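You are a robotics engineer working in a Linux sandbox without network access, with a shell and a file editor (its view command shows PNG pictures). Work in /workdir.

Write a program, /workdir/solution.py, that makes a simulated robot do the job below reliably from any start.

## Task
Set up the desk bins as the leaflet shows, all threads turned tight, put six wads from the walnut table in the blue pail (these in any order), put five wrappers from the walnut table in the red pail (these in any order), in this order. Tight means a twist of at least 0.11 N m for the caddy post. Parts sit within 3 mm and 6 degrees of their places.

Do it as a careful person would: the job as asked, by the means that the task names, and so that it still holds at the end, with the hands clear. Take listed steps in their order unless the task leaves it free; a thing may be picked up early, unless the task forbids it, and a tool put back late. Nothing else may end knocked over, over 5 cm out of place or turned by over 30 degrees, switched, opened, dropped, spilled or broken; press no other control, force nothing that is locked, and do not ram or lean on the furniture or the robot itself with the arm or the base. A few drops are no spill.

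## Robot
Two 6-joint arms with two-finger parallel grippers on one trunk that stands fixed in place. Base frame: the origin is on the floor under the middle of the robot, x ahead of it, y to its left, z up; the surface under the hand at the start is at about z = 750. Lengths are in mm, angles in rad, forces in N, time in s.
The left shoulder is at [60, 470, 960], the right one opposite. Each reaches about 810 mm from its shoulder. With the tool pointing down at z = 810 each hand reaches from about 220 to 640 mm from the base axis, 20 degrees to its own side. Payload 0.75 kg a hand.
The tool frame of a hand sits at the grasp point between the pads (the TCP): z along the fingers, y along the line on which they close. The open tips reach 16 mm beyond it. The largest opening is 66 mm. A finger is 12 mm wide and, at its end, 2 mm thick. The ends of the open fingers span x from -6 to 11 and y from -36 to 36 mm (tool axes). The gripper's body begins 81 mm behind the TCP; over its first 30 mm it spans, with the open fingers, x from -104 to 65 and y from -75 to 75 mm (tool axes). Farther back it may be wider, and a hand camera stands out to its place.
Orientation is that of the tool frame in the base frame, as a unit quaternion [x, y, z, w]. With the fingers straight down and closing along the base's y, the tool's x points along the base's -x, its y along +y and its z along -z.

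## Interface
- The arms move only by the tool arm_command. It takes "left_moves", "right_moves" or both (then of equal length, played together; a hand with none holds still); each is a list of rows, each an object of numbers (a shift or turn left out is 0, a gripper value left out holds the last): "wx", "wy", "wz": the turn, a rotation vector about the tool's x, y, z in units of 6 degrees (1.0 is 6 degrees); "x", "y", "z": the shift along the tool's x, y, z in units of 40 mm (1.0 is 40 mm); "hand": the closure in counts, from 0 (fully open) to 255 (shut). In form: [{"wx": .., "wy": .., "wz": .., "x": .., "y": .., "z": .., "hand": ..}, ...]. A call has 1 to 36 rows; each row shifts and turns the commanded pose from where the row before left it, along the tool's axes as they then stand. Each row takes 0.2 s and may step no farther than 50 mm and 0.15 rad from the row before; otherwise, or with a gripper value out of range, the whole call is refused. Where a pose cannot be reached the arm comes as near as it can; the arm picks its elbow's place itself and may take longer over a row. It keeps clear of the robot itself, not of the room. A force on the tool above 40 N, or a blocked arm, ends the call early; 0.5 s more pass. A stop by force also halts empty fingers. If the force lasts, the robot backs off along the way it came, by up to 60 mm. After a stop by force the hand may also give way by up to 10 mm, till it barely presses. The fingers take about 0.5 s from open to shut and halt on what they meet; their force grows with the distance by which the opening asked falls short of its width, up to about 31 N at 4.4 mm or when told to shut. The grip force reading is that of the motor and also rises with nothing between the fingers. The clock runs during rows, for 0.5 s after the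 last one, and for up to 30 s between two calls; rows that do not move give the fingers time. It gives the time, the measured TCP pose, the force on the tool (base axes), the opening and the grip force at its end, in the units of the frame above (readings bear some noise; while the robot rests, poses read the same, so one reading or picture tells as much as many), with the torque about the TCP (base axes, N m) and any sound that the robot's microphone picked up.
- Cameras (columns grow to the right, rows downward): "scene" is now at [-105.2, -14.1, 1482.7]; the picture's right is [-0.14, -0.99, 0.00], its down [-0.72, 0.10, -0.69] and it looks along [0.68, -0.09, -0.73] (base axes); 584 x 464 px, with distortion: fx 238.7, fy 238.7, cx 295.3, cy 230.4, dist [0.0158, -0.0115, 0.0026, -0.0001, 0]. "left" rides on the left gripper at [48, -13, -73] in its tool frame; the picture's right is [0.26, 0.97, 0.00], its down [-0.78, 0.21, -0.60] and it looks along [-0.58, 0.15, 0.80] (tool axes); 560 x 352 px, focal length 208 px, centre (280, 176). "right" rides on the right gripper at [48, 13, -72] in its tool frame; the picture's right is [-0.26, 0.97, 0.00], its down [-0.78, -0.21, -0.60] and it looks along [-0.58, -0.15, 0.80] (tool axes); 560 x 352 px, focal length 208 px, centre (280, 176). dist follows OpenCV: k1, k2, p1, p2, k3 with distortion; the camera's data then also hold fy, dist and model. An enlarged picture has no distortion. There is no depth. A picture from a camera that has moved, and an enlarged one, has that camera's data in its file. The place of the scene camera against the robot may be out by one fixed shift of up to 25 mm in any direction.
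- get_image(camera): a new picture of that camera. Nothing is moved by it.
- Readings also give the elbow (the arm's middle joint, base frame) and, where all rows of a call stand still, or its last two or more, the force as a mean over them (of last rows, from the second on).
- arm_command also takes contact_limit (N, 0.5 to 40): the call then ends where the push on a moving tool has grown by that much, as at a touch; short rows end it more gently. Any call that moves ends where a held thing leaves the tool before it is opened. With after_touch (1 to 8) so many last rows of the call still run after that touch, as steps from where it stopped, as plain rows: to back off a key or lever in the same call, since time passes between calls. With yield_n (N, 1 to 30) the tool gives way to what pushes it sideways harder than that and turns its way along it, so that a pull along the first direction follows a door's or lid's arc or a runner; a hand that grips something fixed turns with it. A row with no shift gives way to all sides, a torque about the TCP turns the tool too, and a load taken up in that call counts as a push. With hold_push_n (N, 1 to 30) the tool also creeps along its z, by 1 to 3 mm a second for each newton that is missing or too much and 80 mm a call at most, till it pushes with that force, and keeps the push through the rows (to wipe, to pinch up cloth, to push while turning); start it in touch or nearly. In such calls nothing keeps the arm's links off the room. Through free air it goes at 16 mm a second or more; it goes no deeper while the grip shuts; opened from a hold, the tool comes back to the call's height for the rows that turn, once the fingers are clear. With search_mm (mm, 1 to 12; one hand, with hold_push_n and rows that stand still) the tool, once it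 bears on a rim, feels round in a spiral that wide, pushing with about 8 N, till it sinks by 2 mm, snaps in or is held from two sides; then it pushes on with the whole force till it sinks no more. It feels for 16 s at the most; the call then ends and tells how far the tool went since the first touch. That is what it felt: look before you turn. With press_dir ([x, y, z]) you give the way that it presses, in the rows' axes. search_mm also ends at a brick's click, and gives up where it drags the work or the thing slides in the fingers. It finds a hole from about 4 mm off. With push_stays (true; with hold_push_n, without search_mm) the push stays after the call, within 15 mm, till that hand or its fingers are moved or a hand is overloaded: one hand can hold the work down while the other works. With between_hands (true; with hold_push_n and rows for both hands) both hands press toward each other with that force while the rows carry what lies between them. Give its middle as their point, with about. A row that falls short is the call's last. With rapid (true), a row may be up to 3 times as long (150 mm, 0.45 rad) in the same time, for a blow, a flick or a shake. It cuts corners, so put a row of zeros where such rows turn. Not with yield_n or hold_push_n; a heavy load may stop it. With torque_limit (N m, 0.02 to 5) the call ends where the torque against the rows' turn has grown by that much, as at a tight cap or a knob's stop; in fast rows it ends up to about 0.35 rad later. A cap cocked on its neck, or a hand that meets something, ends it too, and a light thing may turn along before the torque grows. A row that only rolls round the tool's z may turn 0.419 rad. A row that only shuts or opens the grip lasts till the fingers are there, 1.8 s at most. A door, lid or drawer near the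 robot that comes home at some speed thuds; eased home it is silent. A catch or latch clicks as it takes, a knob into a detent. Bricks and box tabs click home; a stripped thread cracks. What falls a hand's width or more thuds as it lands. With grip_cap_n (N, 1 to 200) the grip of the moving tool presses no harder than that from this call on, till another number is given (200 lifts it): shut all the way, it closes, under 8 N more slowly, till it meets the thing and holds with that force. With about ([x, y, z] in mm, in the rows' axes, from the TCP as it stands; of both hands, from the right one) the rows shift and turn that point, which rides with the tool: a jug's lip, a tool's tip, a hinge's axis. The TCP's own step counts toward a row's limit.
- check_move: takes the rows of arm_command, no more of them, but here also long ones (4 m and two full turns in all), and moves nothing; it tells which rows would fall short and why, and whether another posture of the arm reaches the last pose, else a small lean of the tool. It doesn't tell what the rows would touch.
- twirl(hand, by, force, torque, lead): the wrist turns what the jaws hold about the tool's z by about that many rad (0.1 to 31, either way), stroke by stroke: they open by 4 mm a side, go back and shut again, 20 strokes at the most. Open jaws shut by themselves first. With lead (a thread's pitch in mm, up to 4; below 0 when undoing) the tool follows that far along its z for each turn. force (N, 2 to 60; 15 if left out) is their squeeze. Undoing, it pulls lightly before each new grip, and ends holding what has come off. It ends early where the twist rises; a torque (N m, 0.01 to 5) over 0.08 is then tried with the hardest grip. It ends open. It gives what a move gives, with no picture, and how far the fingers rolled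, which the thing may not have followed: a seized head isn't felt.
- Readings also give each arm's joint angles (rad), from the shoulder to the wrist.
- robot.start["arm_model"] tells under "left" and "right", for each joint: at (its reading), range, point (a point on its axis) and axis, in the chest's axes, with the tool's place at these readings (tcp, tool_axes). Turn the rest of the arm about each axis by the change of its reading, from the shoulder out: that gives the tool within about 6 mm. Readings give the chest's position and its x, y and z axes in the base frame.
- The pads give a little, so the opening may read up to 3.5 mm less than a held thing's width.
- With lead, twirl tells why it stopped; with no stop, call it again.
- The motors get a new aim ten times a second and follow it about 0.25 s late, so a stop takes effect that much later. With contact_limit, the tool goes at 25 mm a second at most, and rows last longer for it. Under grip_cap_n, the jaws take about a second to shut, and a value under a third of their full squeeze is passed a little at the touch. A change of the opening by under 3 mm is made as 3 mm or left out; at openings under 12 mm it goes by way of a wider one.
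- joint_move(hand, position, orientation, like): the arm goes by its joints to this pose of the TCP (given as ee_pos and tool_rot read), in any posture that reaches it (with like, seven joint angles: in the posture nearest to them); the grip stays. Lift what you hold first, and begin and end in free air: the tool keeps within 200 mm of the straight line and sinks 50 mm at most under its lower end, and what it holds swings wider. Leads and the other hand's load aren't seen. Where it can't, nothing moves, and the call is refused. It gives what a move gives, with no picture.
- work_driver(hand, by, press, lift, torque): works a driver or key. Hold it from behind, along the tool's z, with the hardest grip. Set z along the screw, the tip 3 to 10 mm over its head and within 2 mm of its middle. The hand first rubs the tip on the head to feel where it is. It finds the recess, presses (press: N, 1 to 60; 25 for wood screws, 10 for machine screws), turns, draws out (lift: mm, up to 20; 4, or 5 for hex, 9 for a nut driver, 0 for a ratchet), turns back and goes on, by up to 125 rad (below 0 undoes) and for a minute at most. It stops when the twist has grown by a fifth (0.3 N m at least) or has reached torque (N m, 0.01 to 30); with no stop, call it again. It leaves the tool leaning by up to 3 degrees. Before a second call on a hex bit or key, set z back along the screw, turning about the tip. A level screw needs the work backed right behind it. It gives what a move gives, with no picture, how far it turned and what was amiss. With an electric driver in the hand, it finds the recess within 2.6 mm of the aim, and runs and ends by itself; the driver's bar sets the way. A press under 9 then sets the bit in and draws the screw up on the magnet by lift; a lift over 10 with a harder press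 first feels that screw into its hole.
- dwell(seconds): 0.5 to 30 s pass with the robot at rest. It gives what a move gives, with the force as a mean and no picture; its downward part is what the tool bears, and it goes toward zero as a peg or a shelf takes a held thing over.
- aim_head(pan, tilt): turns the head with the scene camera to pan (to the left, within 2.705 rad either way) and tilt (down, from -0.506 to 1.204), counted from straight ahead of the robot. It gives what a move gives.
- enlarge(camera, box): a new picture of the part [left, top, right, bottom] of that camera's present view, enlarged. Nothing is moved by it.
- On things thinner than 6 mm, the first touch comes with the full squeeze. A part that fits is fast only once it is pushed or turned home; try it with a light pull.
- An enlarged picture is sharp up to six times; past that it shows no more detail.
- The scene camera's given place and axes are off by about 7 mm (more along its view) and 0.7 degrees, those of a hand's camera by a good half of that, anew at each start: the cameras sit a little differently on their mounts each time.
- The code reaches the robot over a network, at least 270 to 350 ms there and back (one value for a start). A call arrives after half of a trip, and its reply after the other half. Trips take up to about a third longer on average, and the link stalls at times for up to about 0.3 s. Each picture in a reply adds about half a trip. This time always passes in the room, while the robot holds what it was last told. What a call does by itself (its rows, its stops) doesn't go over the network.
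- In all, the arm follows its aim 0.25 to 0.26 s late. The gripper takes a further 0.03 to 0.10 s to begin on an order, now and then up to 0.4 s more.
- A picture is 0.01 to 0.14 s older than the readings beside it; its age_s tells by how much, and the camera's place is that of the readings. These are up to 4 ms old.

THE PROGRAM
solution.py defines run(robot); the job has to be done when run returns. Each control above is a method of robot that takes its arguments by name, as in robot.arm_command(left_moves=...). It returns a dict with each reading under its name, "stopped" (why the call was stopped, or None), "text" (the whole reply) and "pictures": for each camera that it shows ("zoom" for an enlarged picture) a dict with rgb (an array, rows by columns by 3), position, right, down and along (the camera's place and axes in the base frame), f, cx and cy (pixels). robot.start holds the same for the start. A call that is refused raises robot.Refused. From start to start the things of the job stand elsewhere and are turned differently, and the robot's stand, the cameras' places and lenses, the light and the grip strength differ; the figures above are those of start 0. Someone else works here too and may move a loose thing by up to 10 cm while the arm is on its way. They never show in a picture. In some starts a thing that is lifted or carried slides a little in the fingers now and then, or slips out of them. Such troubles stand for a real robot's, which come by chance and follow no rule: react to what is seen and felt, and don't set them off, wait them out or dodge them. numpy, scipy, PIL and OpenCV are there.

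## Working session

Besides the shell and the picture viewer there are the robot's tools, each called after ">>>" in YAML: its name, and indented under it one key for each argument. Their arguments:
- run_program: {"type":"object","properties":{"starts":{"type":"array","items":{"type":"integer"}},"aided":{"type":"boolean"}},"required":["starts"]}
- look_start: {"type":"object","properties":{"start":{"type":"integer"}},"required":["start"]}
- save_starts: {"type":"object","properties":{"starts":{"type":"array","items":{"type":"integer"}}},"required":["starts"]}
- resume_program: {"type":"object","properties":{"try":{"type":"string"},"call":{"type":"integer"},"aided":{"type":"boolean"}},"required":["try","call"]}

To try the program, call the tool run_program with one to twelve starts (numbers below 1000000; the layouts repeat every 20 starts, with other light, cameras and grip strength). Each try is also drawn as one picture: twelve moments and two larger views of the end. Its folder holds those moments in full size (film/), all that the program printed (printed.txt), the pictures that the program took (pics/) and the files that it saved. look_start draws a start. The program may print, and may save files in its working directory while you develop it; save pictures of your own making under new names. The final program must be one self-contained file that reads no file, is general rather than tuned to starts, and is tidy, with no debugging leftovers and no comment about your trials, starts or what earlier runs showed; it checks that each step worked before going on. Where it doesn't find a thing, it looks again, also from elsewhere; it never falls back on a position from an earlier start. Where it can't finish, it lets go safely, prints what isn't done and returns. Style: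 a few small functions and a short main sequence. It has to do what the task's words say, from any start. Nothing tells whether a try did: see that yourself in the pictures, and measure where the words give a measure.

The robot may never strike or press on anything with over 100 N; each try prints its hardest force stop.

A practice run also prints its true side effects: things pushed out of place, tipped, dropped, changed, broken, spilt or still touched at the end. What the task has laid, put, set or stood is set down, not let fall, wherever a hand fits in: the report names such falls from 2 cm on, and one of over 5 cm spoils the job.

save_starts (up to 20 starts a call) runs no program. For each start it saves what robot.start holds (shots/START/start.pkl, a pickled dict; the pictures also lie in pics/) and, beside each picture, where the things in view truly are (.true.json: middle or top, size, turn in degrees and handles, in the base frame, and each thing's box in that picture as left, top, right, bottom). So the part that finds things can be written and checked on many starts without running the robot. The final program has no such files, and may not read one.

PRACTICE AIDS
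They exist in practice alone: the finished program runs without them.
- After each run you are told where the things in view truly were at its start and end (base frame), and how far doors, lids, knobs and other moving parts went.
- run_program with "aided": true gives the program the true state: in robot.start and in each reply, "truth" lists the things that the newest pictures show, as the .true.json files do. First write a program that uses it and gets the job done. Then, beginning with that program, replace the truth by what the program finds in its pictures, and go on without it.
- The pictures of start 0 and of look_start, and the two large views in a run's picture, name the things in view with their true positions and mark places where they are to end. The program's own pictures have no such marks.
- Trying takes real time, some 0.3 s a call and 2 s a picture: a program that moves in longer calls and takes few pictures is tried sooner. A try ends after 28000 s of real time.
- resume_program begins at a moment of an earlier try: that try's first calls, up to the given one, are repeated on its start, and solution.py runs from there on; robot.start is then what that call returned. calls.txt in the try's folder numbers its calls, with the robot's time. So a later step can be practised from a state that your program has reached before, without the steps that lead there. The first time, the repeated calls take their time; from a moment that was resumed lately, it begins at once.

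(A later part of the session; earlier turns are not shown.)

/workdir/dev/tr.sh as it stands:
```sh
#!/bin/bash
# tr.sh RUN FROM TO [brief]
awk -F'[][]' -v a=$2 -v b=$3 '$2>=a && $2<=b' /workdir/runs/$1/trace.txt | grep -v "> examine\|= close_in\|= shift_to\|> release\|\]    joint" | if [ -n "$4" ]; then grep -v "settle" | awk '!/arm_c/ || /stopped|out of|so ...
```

```bash
cd /workdir && cat dev/tail.py; cat src/80_steps.py
```

```text
# ================================================================ development hooks
import pickle, base64, zlib, time, traceback, functools
np.set_printoptions(suppress=True, linewidth=200, precision=1)
NAMES={'bin caddy':CADDY,'blue pail':BLUE_PAIL,'red pail':RED_PAIL,'caddy post':POST,'carrying knob':KNOB,'yellow pail ring':YELLOW_RING,'green pail ring':GREEN_RING,'blue sign':BLUE_SIGN,'red sign':RED_SIGN,'rack':RACK}
LOGF=open('trace.txt','w')
class Spy:
    def __init__(s,robot,n=0): s.r=robot;s.start=robot.start;s.Refused=robot.Refused;s.n=n;s.last=robot.start;s.truth=None
    def __getattr__(s,name):
        f=getattr(s.r,name)
        def call(**k):
            s.n+=1
            r=f(**k);s.last=r
            if r.get('truth') and r.get('pictures'): s.truth=r['truth']
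            if name not in('enlarge','get_image','check_move'):
                side=k.get('hand') or ('left' if 'left_moves' in k else 'right');rows=k.get(side+'_moves',[])
                o={a:b for a,b in k.items() if a not in('left_moves','right_moves','hand','position','orientation')}
                extra=[l for l in r['text'].split('\n') if not l.startswith(('stops so far','left joints','right joints','left_','right_','time_s','chest','head','truth'))]
                log(f"   {name[:5]} {side[0]} n={len(rows)} {o or ''} p={np.array(r[side+'_ee_pos'])} F={np.array(r[side+'_contact_force'])} w={r[side+'_grip_width']} T={r[side+'_wrist_torque'][2]} t={r['time_s']}",*[e[:260] for e in extra])
            return r
        return call
SPY=None
def log(*a): print(f'[{SPY.n}]',*a,file=LOGF,flush=True)
def say(*a): log('##',*a);print(f'[{SPY.n}]',*a)
def show(x):
    if isinstance(x,Part): return x.name
    if isinstance(x,Arm): return x.side
    if isinstance(x,np.ndarray) and x.shape==(4,4): return f"<{x[:3,3]} y{yaw_of(x)/DEG:.1f} t{min(tilt_of(x),np.pi-tilt_of(x))/DEG:.1f}>"
    if isinstance(x,np.ndarray): return str(x) if x.size<8 else f'a{x.shape}'
    if isinstance(x,(tuple,list)): return '('+','.join(show(y) for y in x[:4])+')'
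    if isinstance(x,(float,np.floating)): return f'{x:.2f}'
    if isinstance(x,(int,str,bool,np.bool_)) or x is None: return str(x)
    return '.'
def traced(f,enter=False):
    @functools.wraps(f)
    def g(*a,**k):
        if enter: log('>',f.__name__,*[show(x) for x in a if not isinstance(x,Bench)])
        t=time.process_time()
        try: r=f(*a,**k)
        except Trouble as e:
            log('!',f.__name__,e);raise
        if not enter or r is not None: log('=',f.__name__,*[show(x) for x in a if not isinstance(x,Bench)],'->',show(r),f'{time.process_time()-t:.1f}s')
        return r
    return g
_fit=fit
DUMP=[p.name for p in (*LOOSE,CADDY)]
def fit(sights,guess,*a,**k):
    pose,share=_fit(sights,guess,*a,**k)
    if isinstance(sights[0][1],Part):
        if sights[0][0].rgb.shape[1]<900:
            log('  fit',sights[0][1].name,show(pose),'d',change_between(guess,pose)/[1,1,1,DEG,DEG,DEG],f'share {share:.2f}',*[f"TRUE {t['centre']} y{t.get('yaw')} t{t.get('tilt')}".replace('.0','') for t in SPY.truth or () if 'centre' in t and getattr(NAMES.get(t['name']),'name',0)==sights[0][1].name])
            if DUMP and sights[0][1].name in DUMP: pickle.dump(([(v.pose,v.f,v.centre,cv2.imencode('.png',v.hidden)[1]) for v,_ in sights],guess,a,k),open(f'fit{SPY.n:04d}.pkl','wb'))
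            for j,(v,part) in enumerate(sights):
                im=(255*(np.clip(v.rgb[:,:,::-1],0,255)/255.)**.7).astype(np.uint8);im[v.hidden>0]//=2
                for c,P,n in outline(v,part,pose):
                    for u in v.project(apply(pose,P)):
                        if np.all(abs(u)<3000): cv2.circle(im,tuple(int(round(q*16)) for q in u),9,(255,255,255),-1,cv2.LINE_AA,4)
                cv2.imwrite(f'fit{SPY.n:04d}_{j}.jpg',im)
    return pose,share
_settle=Arm.settle
def settle(self,pose,*a,**k):
    n=SPY.n;d0=change_between(pose,self.pose)/[1,1,1,DEG,DEG,DEG];r=_settle(self,pose,*a,**k)
    log('  settle',d0,'->',change_between(pose,self.pose)/[1,1,1,DEG,DEG,DEG],SPY.n-n);t=self.trim.copy();_weigh(self);log('  trim',np.round(t[1:3]/DEG,2).tolist(),'obs',np.round(self.trim[1:3]/DEG,2).tolist());self.trim=t;return r
Arm.settle=settle
_weigh=Arm.weigh
def weigh(self):
    t=self.trim.copy();_weigh(self);log('  weigh',np.round(t[1:3]/DEG,2).tolist(),'->',np.round(self.trim[1:3]/DEG,2).tolist())
Arm.weigh=weigh
_isdown=is_down
def is_down(b,arm,place,h):
    r=_isdown(b,arm,place,h);log('  is_down',arm.load.name,r,f'{height_above(arm,place):.1f}<{h:.1f}',change_between(place,arm.pose@arm.load_pose)/[1,1,1,DEG,DEG,DEG],'w',arm.opening);return r
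class Pk(pickle.Pickler):
    def persistent_id(s,o):
        if isinstance(o,Part): return next((('n',k) for k,v in NAMES.items() if v is o),('s',o.name,id(o)))
        if isinstance(o,Spy): return ('r',)
class Up(pickle.Unpickler):
    made={}
    def persistent_load(s,i):
        return NAMES[i[1]] if i[0]=='n' else SPY if i[0]=='r' else s.made.setdefault(i,scrap(i[1]))
def checkpoint(b,tag):
    v=lambda w:dict(f=w.f,cx=w.centre[0]+.5,cy=w.centre[1]+.5,shape=w.rgb.shape,pose=w.pose)
    d={k:x for k,x in vars(b).items() if k not in('left','right','arms','wide','map')}
    d['wide']=v(b.wide);d['arms']=[dict(vars(a),wide=v(a.wide)) for a in b.arms]
    with open(f'state{SPY.n}.pkl','wb') as f: Pk(f).dump(d)
    log('checkpoint',tag,SPY.n)
def restore(blob):
    import io
    d=Up(io.BytesIO(zlib.decompress(base64.b64decode(blob)))).load()
    v=lambda w:View(dict(w,rgb=np.zeros(w['shape'],np.uint8)),w['pose'])
    b=Bench.__new__(Bench);arms=[]
    for x in d.pop('arms'):
        a=Arm.__new__(Arm);a.snapped=False;vars(a).update(x);a.wide=v(a.wide);a.read(SPY.start);arms.append(a)
    vars(b).update(d);b.wide=v(b.wide);b.left,b.right=b.arms=tuple(arms);b.map=None
    if not any(a.load for a in arms): look_round(b)
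    return b
def begin(robot):
    global SPY
    SPY=Spy(robot,RESUME[0] if RESUME else 0)
    for n in TRACE:
        if n in globals(): globals()[n]=traced(globals()[n],True)
    return restore(RESUME[1]) if RESUME else Bench(SPY)
TRACE='hook_in lead_to sight_owl put_in screw_tight tighten put_aside calibrate close_in set_down release shift_to pick_for fetch_caddy clear_lane drag_once hand_over examine snap_home put_in_pail way_into rake seek recover look_down_on'.split()

def steps(b,first,last=99):
    for name,f,*a in STEPS[first:last]:
        log('STEP',name);guarded(b,attempt,f,*a);checkpoint(b,name)
_attempt=attempt
def attempt(b,f,*a):
    @functools.wraps(f)
    def g(b,*a):
        try: return f(b,*a)
        except (Trouble,SPY.Refused) as e:
            say('trouble',f.__name__,*map(show,a),':',e);checkpoint(b,'trouble');raise
    return _attempt(b,g,*a)
_recover=recover
def recover(b):
    try: return _recover(b)
    except Trouble as e:
        say('trouble in recover:',e);raise
def guarded(b,f,*a):
    try: return f(b,*a)
    except Exception as e:
        say('FAILED',f.__name__,repr(e) if isinstance(e,Trouble) else traceback.format_exc()[-900:]);checkpoint(b,'failed');raise SystemExit
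# ---------------------------------------------------------------- the leaflet's steps

SEARCH = np.array([(0, 0), (-1.3, 0), (1.3, 0), (0, -1.5), (0, 1.5), (0, 0)])
STROKE, TIP, STUD = 2.85, 8 * DEG, 10.5
PAIL_IN_WELL = replace(GRIPS['pail'].upright(), widths=(0.3, 16))
TIGHT, AMPLY_TIGHT = 0.16, 0.24  # N m; both leave room for the error of the reading


def seat(bench, part):
    return bench.poses[CADDY] @ SEATS[part]


def any_way_round(place):
    return place @ spin(Z, ALL_ROUND[::2])


def height_above(arm, place):
    """How far the highest point of the load's foot is above its place."""
    off = change_between(place, arm.pose @ arm.load_pose)
    return off[Z] + arm.load.radius * np.hypot(*off[3:5])


def see_past_load(bench, arm, part):
    """A part's pose as both cameras show it past the loaded hand."""
    guess, shape = bench.poses[part], bench.shape(part)
    views = arm.look(apply(guess, shape.corners)), bench.look(apply(guess, shape.corners))
    for view in views:
        view.hidden |= cv2.dilate(view.silhouette(arm.load, arm.pose @ arm.load_pose), disc(7))
    pose, share = fit([(view, shape) for view in views], guess, ON_TABLE)
    if share < 0.45:
        raise Trouble(f'the {part.name} is no longer where it was')
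    return pose


def check_caddy(bench, arm):
    """Looks where the caddy is; gives how it has moved."""
    before = bench.poses[CADDY]
    bench.place_caddy(see_past_load(bench, arm, CADDY))
    return bench.poses[CADDY] @ inverse(before)


def clear_of_knob(bench, place):
    return slide(*0.15 * (place - seat(bench, POST))[:2, 3]) @ place


def lift_off(bench, arm, place, above):
    arm.go(holding(arm, place, above), 6)
    arm.go(holding(arm, clear_of_knob(bench, place), above + 10), 6)


def measure_up(bench, arm, place, above):
    """Brings the load over its place on the caddy and measures both; gives that place as it is now seen."""
    park(bench)
    travel(bench, arm, arm.angles_for(holding(arm, clear_of_knob(bench, place), above)))
    locate_load(bench, arm)
    place = check_caddy(bench, arm) @ place
    for pail, ring in RING_OF.items():
        if arm.load is ring:  # a pail has play in its well
            place = slide(*(see_past_load(bench, arm, pail) - place)[:2, 3]) @ place
    return place


def push_down(arm, place, above, force):
    """Lowers the load to so far above its place and then bears on it."""
    arm.go(holding(arm, place, above), 4)
    arm.follow([arm.angles_for(holding(arm, place, above))], 5, push=force)


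def is_down(bench, arm, place, height):
    """Tells whether the load is over its place and less than so far above it; all but the post may have swivelled in the fingers."""
    if arm.load is not POST:
        locate_load(bench, arm, hidden_foot(arm.load))
    return height_above(arm, place) < height and distance(arm.pose @ arm.load_pose, place) < 6


def put_in(bench, arm, place, mouth):
    """Brings the load past the mouth of its seat, which is so far above its place; it tries round about if it bears on the rim.

    Gives the place where it has gone in.
    """
    for shift in SEARCH[:3] if arm.load in RINGS else SEARCH:
        place = measure_up(bench, arm, place, mouth + 16)
        aim = slide(*shift + bench.vary(0.5, 2)) @ place
        arm.go(holding(arm, aim, mouth + 6))
        arm.settle(holding(arm, aim, mouth + 6))
        push_down(arm, aim, mouth - 5.5, 2)
        if is_down(bench, arm, aim, mouth - 1.5):
            return aim
        lift_off(bench, arm, aim, mouth + 6)
    raise Trouble(f'the {arm.load.name} does not go into its place')


def hook_in(bench, arm, place, mouth, offsets=(-3.3, 2.5)):
    """Puts the load's held end in first, as a tipped edge finds its way; then draws that end to its stop and levels the load.

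    The offsets toward the held end are those at which it enters and to which it is drawn.
    """
    to_hand = unit(inverse(arm.load_pose)[:3, 3] * [1, 1, 0])
    tipped = nudged(slide(z=arm.load.radius * TIP), np.r_[0, 0, 0, TIP * np.cross([0, 0, 1], to_hand)])
    entry, drawn = slide(*offsets[0] * to_hand) @ tipped, slide(*offsets[1] * to_hand)
    place = put_in(bench, arm, place @ entry, mouth) @ inverse(entry)
    arm.go(holding(arm, place @ drawn @ tipped, mouth - 6), 3)
    arm.go(holding(arm, place @ drawn, mouth - 6), 3)
    return place


def snap_home(arm, tool):
    """Bears down from this pose ever harder; tells whether a snap was heard."""
    for force in (12, 18, 24, 30, 35):
        if arm.snapped or arm.follow([arm.angles_for(tool)], 5, push=force):
            break
    arm.relax()
    return arm.snapped


def let_go(bench, arm):
    bench.mounted.add(arm.load)
    release(bench, arm, grips_of(arm.load).opening)


def mount(bench, part, put):
    """Puts a part in its seat, and looks whether it has stayed there."""
    if part not in bench.mounted:
        put(bench, part)
    look_round(bench)
    place = seat(bench, part)
    pose, share = fit([(bench.look(apply(place, part.corners)), bench.shape(part))], place, ON_TABLE)
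    if share < 0.35 or distance(pose, place) > 7:
        bench.mounted.remove(part)
        raise Trouble(f'the {part.name} has not stayed in its seat')


def stand_in(bench, arm, places, mouth, enter=put_in):
    """Puts the load in its seat and lets go once it is seen to be down."""
    place = enter(bench, arm, best_place(bench, arm, places), mouth)
    push_down(arm, place, 1, 0)
    if not is_down(bench, arm, place, 9):
        lift_off(bench, arm, place, mouth + 8)
        raise Trouble(f'the {arm.load.name} does not go all the way down')
    let_go(bench, arm)


def shift_grip(arm):
    arm.relax()
    arm.grip(36)
    arm.roll(-STROKE, 0.4)
    if arm.grip(0) < GRIPS['post'].widths[0]:
        arm.load = None
        arm.back_out(66)
        raise Trouble('the fingers have lost the post')


def tighten(arm, friction):
    """Turns on in small steps while it bears down, so that the caddy stays; gives the highest twist that has lasted."""
    arm.go(slide(z=-1) @ arm.pose, 4, push=8)
    twists, lasting = [0, 0, 0], 0
    while len(twists) < 23 and lasting < AMPLY_TIGHT:
        arm.roll(arm.aim[5] + 0.04, 0.04)
        twists.append(arm.twist - friction)
        lasting = max(lasting, np.mean(twists[-4:]))
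    arm.relax()
    return lasting


def screw_tight(arm):
    """Turns the load clockwise, stroke by stroke, till the twist is well above that of the wrist's own friction."""
    friction = []
    for _ in range(20):
        arm.go(slide(z=-1) @ arm.pose, 4, push=4)  # lest the thread lift the caddy and take it along
        if not arm.roll(STROKE, 0.3, torque_limit=0.06):
            friction.append(arm.twist)
        else:
            if arm.angles[5] > STROKE - 1.3:
                shift_grip(arm)
            if tighten(arm, max(np.median(friction or 0.08), 0)) > TIGHT:
                return
        if arm.angles[5] > STROKE - 0.5:
            shift_grip(arm)
    raise Trouble('the post does not come tight')


def arm_to_mount(bench, part):
    """The arm that holds the part, or is nearer to its seat, or to the part itself where that hardly differs."""
    return min(bench.arms, key=lambda arm: -1 if arm.load is part else distance(arm.shoulder, seat(bench, part))
               + 0.15 * distance(arm.shoulder, bench.poses.get(part, seat(bench, part))))


def screw_post(bench):
    arm, grips = bench.right, GRIPS['post'].upright()
    if POST not in bench.mounted:
        pick_for(bench, POST, grips, arm, any_way_round(seat(bench, POST)))
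        places = seat(bench, POST) @ spin(Z, np.arange(0, 360, 5) * DEG)
        place = put_in(bench, arm, places[abs(arm.angles_for(holding(arm, places))[:, 5] + STROKE - 0.2).argmin()], STUD)
        bench.mounted.add(POST)
    elif arm.load is not POST:
        choice = choose(bench, POST, grips, [arm])
        if not (choice and close_in(bench, arm, POST, grips, choice[1])):
            raise Trouble('the post cannot be taken again')
    screw_tight(arm)
    let_go(bench, arm)


def snap_knob(bench, knob):
    arm, places = arm_to_mount(bench, knob), any_way_round(seat(bench, knob))
    pick_for(bench, knob, GRIPS['knob'], arm, places)
    arm.snapped = False
    place = put_in(bench, arm, best_place(bench, arm, places), 12)
    if not snap_home(arm, holding(arm, place)):
        lift_off(bench, arm, place, 15)
        raise Trouble('the knob does not snap home')
    let_go(bench, arm)


def sight_owl(bench, pail):
    """Measures a pail's pose with its yaw; an owl that does not show is taken to be on the far side."""
    view = bench.look(apply(bench.poses[pail], pail.corners))
    pose, share = fit([(view, bench.shape(pail))], bench.poses[pail], ON_TABLE)
    if share < 0.5:
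        raise Trouble(f'the {pail.name} is no longer where it was')
    owl = find_owl(view, pose)
    bench.poses[pail] = pose @ spin(Z, np.pi / 2 - yaw_of(pose)) if owl is None else owl
    return owl is not None


def stand_pail(bench, pail):
    arm, grips, places = arm_to_mount(bench, pail), GRIPS['pail'], any_way_round(seat(bench, pail))
    if pail in bench.poses and sight_owl(bench, pail) and choose(bench, pail, grips, [arm], places[:1]):
        places = places[:1]
    pick_for(bench, pail, grips, arm, places)
    stand_in(bench, arm, places, WELL_TOP - PLATE)


def face_front(bench, pail, slack):
    """Turns the pail in its well till its owl looks to the front."""
    for _ in range(8):
        park(bench)
        seen = sight_owl(bench, pail)
        turn = wrap(yaw_of(seat(bench, pail)) - yaw_of(bench.poses[pail])) if seen else 90 * DEG
        if abs(turn) < slack:
            return
        slack = 2.5 * DEG
        for share in (1, 0.5):
            if lead_to(bench, pail, PAIL_IN_WELL, bench.poses[pail] @ spin(Z, share * turn)):
                break
    raise Trouble(f"the {pail.name}'s owl does not come to the front")


def owls_to_front(bench, slack):
    for pail in (BLUE_PAIL, RED_PAIL):
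        face_front(bench, pail, slack)


def lay_ring(bench, ring):
    arm, places = arm_to_mount(bench, ring), any_way_round(seat(bench, ring))
    pick_for(bench, ring, GRIPS['ring'], arm, places)
    hook_in(bench, arm, best_place(bench, arm, places), 12, (0, -6))
    let_go(bench, arm)


def press_ring(bench, ring):
    """The open fingers go into the ring as a cone, so that they push it straight down."""
    arm = arm_to_mount(bench, ring)
    tools = seat(bench, ring) @ from_above(all_round(0, -3)[:12], UPRIGHT)
    angles = arm.angles_for(tools)
    gaps = bench.room(dict.fromkeys((ring, BLUE_PAIL, RED_PAIL))).clearance(arm, angles, 66, enough=15)
    tool = tools[np.argmax(gaps / 15 + np.minimum(leeway(angles), 0.3) - 0.05 * abs(angles[:, 5] - arm.angles[5]))]
    arm.grip(66)
    travel(bench, arm, arm.angles_for(tool @ slide(z=-45)))
    examine(bench, arm, ring)
    tool = bench.poses[ring] @ inverse(seat(bench, ring)) @ tool
    arm.snapped = False
    arm.go(tool, 6)
    snapped = snap_home(arm, tool)
    arm.grip(45)
    arm.go(tool @ slide(z=-50))
    if not snapped:
        raise Trouble(f'the {ring.name} does not snap home')


def slot_sign(bench, sign):
    """The right hand takes it from the rack; the left one puts the blue sign in, as only it has room there."""
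    arm, place = bench.left if sign is BLUE_SIGN else bench.right, seat(bench, sign) @ slide(y=-1.3)
    meeting = seat(bench, POST) @ slide(0, -70, 205)
    if arm.load is not sign:
        pick_for(bench, sign, GRIPS['sign'], bench.right, (meeting if arm is bench.left else place)[None])
    if arm.load is not sign:
        hand_over(bench, bench.right, arm, sign_grips(-1), meeting, place)
    stand_in(bench, arm, [place], SLOT_TOP - PLATE, hook_in)
```

```bash
cd /workdir && python3 dev/slips.py 068 069 070 071 072 | cut -c1-170; grep -h "missed the" runs/06[5-9]*/printed.txt runs/07*/printed.txt | sed 's/\[[0-9]*\]//' | sort | uniq -c; grep "missed the w" runs/06[0-9]*/printed.txt runs/07*/printed.txt | cut -c1-120
```

```text
wad 287 slips 2
  071_start70 781 l yaw 165.0 tilt 0.0 off 0.0 Fz 18.6 w12 40.3 [31.7, 31.7] (6.1, [406.4, 232.3, 915.5], '13', '19')
  071_start87 803 r yaw 180.0 tilt 10.0 off 0.0 Fz 15.9 w12 39.9 [33.4, 33.1] (11.3, [356.4, 67.3, 932.9], '36', '36')
wrapper 232 slips 16
  070_start73 94 r yaw 180.0 tilt 0.0 off 0.0 Fz 6.9 w12 40.6 [30.4] (2.4, [363.6, -72.9, 783.0], '4', '4')
  070_start73 839 r yaw 0.0 tilt 0.0 off 0.0 Fz 12.5 w12 39.8 [35.5] (2.5, [334.6, -238.8, 787.3], '5', '5')
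  071_start68 106 l yaw 180.0 tilt 0.0 off 0.0 Fz 4.7 w12 38.6 [38.3] (2.8, [409.8, 164.5, 785.4], '4', '4')
  071_start68 817 l yaw 180.0 tilt 0.0 off 0.0 Fz 8.8 w12 39.3 [38.9, 38.9] (8.9, [463.6, 110.4, 994.0], '26', '36')
  071_start68 854 l yaw -10.0 tilt 0.0 off 0.0 Fz 5.7 w12 40.3 [38.9, 38.9] (7.6, [425.7, 39.5, 982.6], '21', '36')
  071_start77 62 l yaw 0.0 tilt 0.0 off 0.0 Fz 12.5 w12 40.2 [36.4] (2.2, [297.8, 104.6, 783.5], '4', '4')
  071_start84 101 r yaw 0.0 tilt 0.0 off 0.0 Fz 5.8 w12 39.2 [39.0, 39.0] (6.6, [370.9, -466.3, 840.0], '17', '20')
  071_start87 137 r yaw 180.0 tilt 0.0 off 0.0 Fz 8.5 w12 39.5 [39.1, 39.1] (6.6, [454.6, -446.7, 952.4], '17', '29')
  072_start68 135 l yaw 0.0 tilt 0.0 off 0.0 Fz 12.2 w12 39.9 [39.3, 39.3] (5.4, [483.1, 328.1, 790.6], '10', '10')
  072_start68 845 l yaw 180.0 tilt 0.0 off 0.0 Fz 6.6 w12 39.3 [38.9, 38.9] (5.3, [554.6, 129.5, 892.0], '8', '15')
  072_start89 850 r yaw 170.0 tilt 0.0 off 0.0 Fz 9.7 w12 39.6 [37.6, 37.6] (6.6, [349.9, -93.0, 927.2], '11', '11')
  072_start93 93 r yaw 180.0 tilt 0.0 off 0.0 Fz 10.5 w12 40.3 [36.0] (2.8, [359.6, -72.9, 785.0], '5', '5')
  072_start93 784 r yaw 0.0 tilt 0.0 off 0.0 Fz 11.1 w12 37.5 [36.3, 36.3] (4.9, [346.7, -77.2, 929.1], '10', '10')
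  072_start96 62 r yaw 170.0 tilt 0.0 off -5.0 Fz 6.4 w12 40.0 [39.1, 34.5] (3.5, [251.4, 19.7, 799.3], '2', '19')
  072_start96 85 r yaw -170.0 tilt 0.0 off 5.0 Fz 8.9 w12 39.4 [39.1, 39.1] (7.6, [442.0, -152.9, 867.2], '18', '33')
  072_start98 99 r yaw 180.0 tilt 0.0 off 0.0 Fz 7.3 w12 40.5 [39.4, 39.4] (4.8, [388.5, -286.1, 788.7], '7', '7')
      2  trouble bin_piece wad blue pail : the fingers missed the wad
      6  trouble bin_piece wrapper red pail : the fingers missed the wrapper
      1  trouble fetch_caddy 1 : the fingers missed the caddy
      2  trouble fetch_caddy 1 : the fingers missed the wad
      1  trouble mount knob . : the fingers missed the knob
      1  trouble mount red pail . : the fingers missed the red pail
      1  trouble mount yellow ring . : the fingers missed the yellow ring
runs/064_start61/printed.txt:[217] trouble fetch_caddy 1 : the fingers missed the wrapper
runs/070_start83/printed.txt:[716] trouble bin_piece wad blue pail : the fingers missed the wad
runs/071_start84/printed.txt:[795] trouble bin_piece wad blue pail : the fingers missed the wad
runs/071_start84/printed.txt:[963] trouble bin_piece wrapper red pail : the fingers missed the wrapper
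runs/071_start87/printed.txt:[879] trouble bin_piece wrapper red pail : the fingers missed the wrapper
runs/071_start87/printed.txt:[958] trouble bin_piece wrapper red pail : the fingers missed the wrapper
runs/071_start87/printed.txt:[977] trouble bin_piece wrapper red pail : the fingers missed the wrapper
runs/072_start68/printed.txt:[96] trouble fetch_caddy 1 : the fingers missed the wad
runs/072_start91/printed.txt:[129] trouble fetch_caddy 1 : the fingers missed the wad
runs/072_start96/printed.txt:[913] trouble bin_piece wrapper red pail : the fingers missed the wrapper
runs/072_start96/printed.txt:[931] trouble bin_piece wrapper red pail : the fingers missed the wrapper
```

```bash
cd /workdir && W=390 dev/pic.py 072_start96:883,901,903,921,939,941 4;  W=200 dev/tr.sh 072_start96 883 948 | grep "arm_c" | cut -c1-150; W=200 dev/tr.sh 071_start87 860 1000 b | grep "examine\|missed\|put_in"; W=200 dev/tr.sh 071_start84 940 990 b | grep "examine\|missed\|put_in"
```

```text
[884] arm_c l n=4 p=[487.7 331.7 795. ] F=[-1.7 0.5 0. ] w=65.8 T=0.02 t=1566.9
[885] arm_c l n=4 {'contact_limit': 10} p=[488.4 331.2 768.2] F=[ 0.2 -0.5 2. ] w=65.8 T=-0.03 t=1569.0
[886] arm_c l n=1 p=[488.4 331.5 766.3] F=[ 1.3 -0.6 2.4] w=65.8 T=-0.02 t=1570.1
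[887] arm_c l n=1 p=[488.4 331.6 766.1] F=[-0.9 0.6 9.3] w=66.1 T=-0.03 t=1571.1
[888] arm_c l n=1 {'grip_cap_n': 12} p=[488.2 331.9 765.9] F=[-3.1 0.9 15.4] w=37.4 T=0.04 t=1575.8
[889] arm_c l n=1 p=[488.3 331.8 765.9] F=[-0.1 0.4 -2.2] w=35.1 T=0.03 t=1576.9
[890] arm_c l n=1 {'grip_cap_n': 20} p=[488.7 331.5 766.1] F=[-1.1 0.3 -0.7] w=26.1 T=0.03 t=1578.0 stopped in row 1 (left hand): the held thing left 
[891] arm_c l n=1 p=[488.7 331.4 766.3] F=[-0.5 0. 0.4] w=42.3 T=-0.04 t=1579.3
[892] arm_c l n=4 p=[486.9 332.5 810. ] F=[-0.4 -0.3 -2. ] w=42.3 T=0.03 t=1581.0
[893] arm_c l n=11 p=[ 284.2 520.8 1081.7] F=[2.3 0.4 1.7] w=42.3 T=-0.01 t=1584.1
[899] arm_c l n=1 p=[ 280.7 520.1 1077.2] F=[ 1.2 -0.1 0.6] w=66.1 T=0.0 t=1589.2
[900] arm_c l n=9 p=[475. 383. 836.5] F=[-3.4 0.6 0.9] w=66.1 T=0.02 t=1591.9
[902] arm_c l n=11 p=[485.5 384.8 835.1] F=[-0.8 0.6 0.5] w=66.1 T=0.02 t=1595.6
[904] arm_c l n=4 p=[486.1 384.5 795.8] F=[ 0.3 -0.3 0.6] w=66.1 T=-0.03 t=1597.9
[905] arm_c l n=5 {'contact_limit': 10} p=[487.1 384.7 769. ] F=[-2.5 1.3 1. ] w=66.1 T=0.05 t=1600.0
[906] arm_c l n=1 p=[486.7 384.6 766.7] F=[-3. 0.6 1.4] w=66.1 T=0.07 t=1601.0
[907] arm_c l n=1 p=[487.1 384.5 766.4] F=[-5.2 1. 6.7] w=66.1 T=-0.03 t=1602.1
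[908] arm_c l n=1 {'grip_cap_n': 12} p=[486.3 381.9 765.9] F=[-6.5 0.8 11.9] w=31.3 T=0.05 t=1606.1
[909] arm_c l n=1 p=[486. 381.3 766.2] F=[-1.9 1.3 2. ] w=19.1 T=-0.02 t=1607.3
[910] arm_c l n=1 {'grip_cap_n': 20} p=[486.3 381. 766.3] F=[ 1.1 -0.4 1.6] w=0.0 T=0.02 t=1608.4
[911] arm_c l n=1 p=[486.4 381. 766.7] F=[-2.6 0.1 -1.1] w=0.0 T=-0.01 t=1609.5
[912] arm_c l n=1 p=[486.8 380.8 767.1] F=[ 0.1 -0.8 -1.6] w=66.1 T=0.01 t=1610.9
[913] arm_c l n=4 p=[488.2 380.8 812.9] F=[ 0. 1. -3.4] w=66.1 T=0.0 t=1612.6
[914] arm_c l n=10 p=[ 282.1 520.2 1082. ] F=[2.1 0.7 2.2] w=66.1 T=-0.01 t=1615.4
[920] arm_c l n=19 p=[500.1 310.8 837.3] F=[-4.7 1.7 0.9] w=66.1 T=-0.03 t=1623.9
[922] arm_c l n=4 p=[502.4 309.1 797.5] F=[ 0.7 -0.7 1.4] w=66.1 T=-0.02 t=1626.2
[923] arm_c l n=5 {'contact_limit': 10} p=[501.9 308.6 768.7] F=[-0.2 0.7 2.3] w=66.1 T=0.0 t=1628.2
[924] arm_c l n=1 p=[501.6 308.9 766.9] F=[-0.3 1.2 1.9] w=66.1 T=0.02 t=1629.3
[925] arm_c l n=1 p=[501.5 308.7 766. ] F=[-1.8 0.7 6. ] w=66.1 T=0.04 t=1630.4
[926] arm_c l n=1 {'grip_cap_n': 12} p=[502.5 311.6 765.8] F=[-3.7 3.1 11.7] w=11.6 T=-0.05 t=1636.4
[927] arm_c l n=1 p=[502.7 311.2 765.7] F=[-1. -0.4 1.2] w=0.0 T=-0.03 t=1637.5
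[928] arm_c l n=1 {'grip_cap_n': 20} p=[502.8 311.2 765.9] F=[ 0. -0.3 -0.4] w=0.0 T=0.01 t=1638.5
[929] arm_c l n=1 p=[502.9 311.2 766. ] F=[-0.7 0.1 -0.5] w=0.0 T=0.05 t=1639.6
[930] arm_c l n=1 p=[502.9 311.2 766.1] F=[ 2.2 -0.9 -0.3] w=65.8 T=0.01 t=1641.0
[931] arm_c l n=4 p=[503.7 311.4 810.9] F=[ 0.5 -0.8 -3.3] w=65.8 T=0.0 t=1642.8
[932] arm_c l n=21 p=[ 280.7 519.3 1082.2] F=[3.3 0.6 1.5] w=65.8 T=-0.03 t=1647.9
[938] arm_c l n=18 p=[544.4 369.3 837.9] F=[-5.7 1.9 1. ] w=65.8 T=-0.01 t=1656.2
[940] arm_c l n=3 p=[558.8 377.8 837.5] F=[-5.3 0.9 0.2] w=65.8 T=-0.01 t=1658.2
[942] arm_c l n=4 p=[560. 378.8 796.4] F=[0.1 0.3 1.7] w=65.8 T=0.02 t=1660.4
[943] arm_c l n=4 {'contact_limit': 10} p=[559.3 379.1 767.3] F=[-1.3 0. 0.9] w=65.8 T=0.05 t=1662.4
[944] arm_c l n=1 p=[559.5 379.5 766.1] F=[-2.9 0. 5.9] w=65.8 T=-0.03 t=1663.5
[945] arm_c l n=1 {'grip_cap_n': 12} p=[560.6 379.1 766.2] F=[-4.3 -0.6 6.8] w=37.1 T=0.0 t=1667.2
[946] arm_c l n=1 p=[560.5 379.1 766.2] F=[ 0.6 -0.5 2.1] w=37.1 T=0.0 t=1668.8
[947] arm_c l n=1 {'grip_cap_n': 20} p=[560.5 379.3 766.3] F=[ 1.2 -0.1 0.3] w=35.7 T=0.03 t=1670.3
[948] arm_c l n=4 p=[557.9 379.8 776.6] F=[ 1.7 -1.2 -2.9] w=35.7 T=0.0 t=1672.0
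[868] = examine right wrapper -> True 0.0s
[879] ! close_in the fingers missed the wrapper
[879] ## trouble bin_piece wrapper red pail : the fingers missed the wrapper
[888] = examine left wrapper -> True 0.1s
[896] > put_in_pail left red pail
[905] = examine left wrapper -> False 0.0s
[907] = examine left wrapper -> True 0.0s
[918] > put_in_pail left red pail
[929] = examine right wrapper -> False 0.1s
[931] = examine right wrapper -> True 0.1s
[946] = examine right wrapper -> False 0.0s
[948] = examine right wrapper -> True 0.0s
[958] ! close_in the fingers missed the wrapper
[958] ## trouble bin_piece wrapper red pail : the fingers missed the wrapper
[967] = examine right wrapper -> True 0.0s
[977] ! close_in the fingers missed the wrapper
[977] ## trouble bin_piece wrapper red pail : the fingers missed the wrapper
[986] = examine right wrapper -> True 0.0s
[988] = examine right wrapper -> True 0.0s
[1000] > put_in_pail right red pail
[941] > put_in_pail left red pail
[952] = examine right wrapper -> False 0.1s
[954] = examine right wrapper -> True 0.1s
[963] ! close_in the fingers missed the wrapper
[963] ## trouble bin_piece wrapper red pail : the fingers missed the wrapper
[971] = examine right wrapper -> True 0.1s
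[979] > put_in_pail right red pail
```

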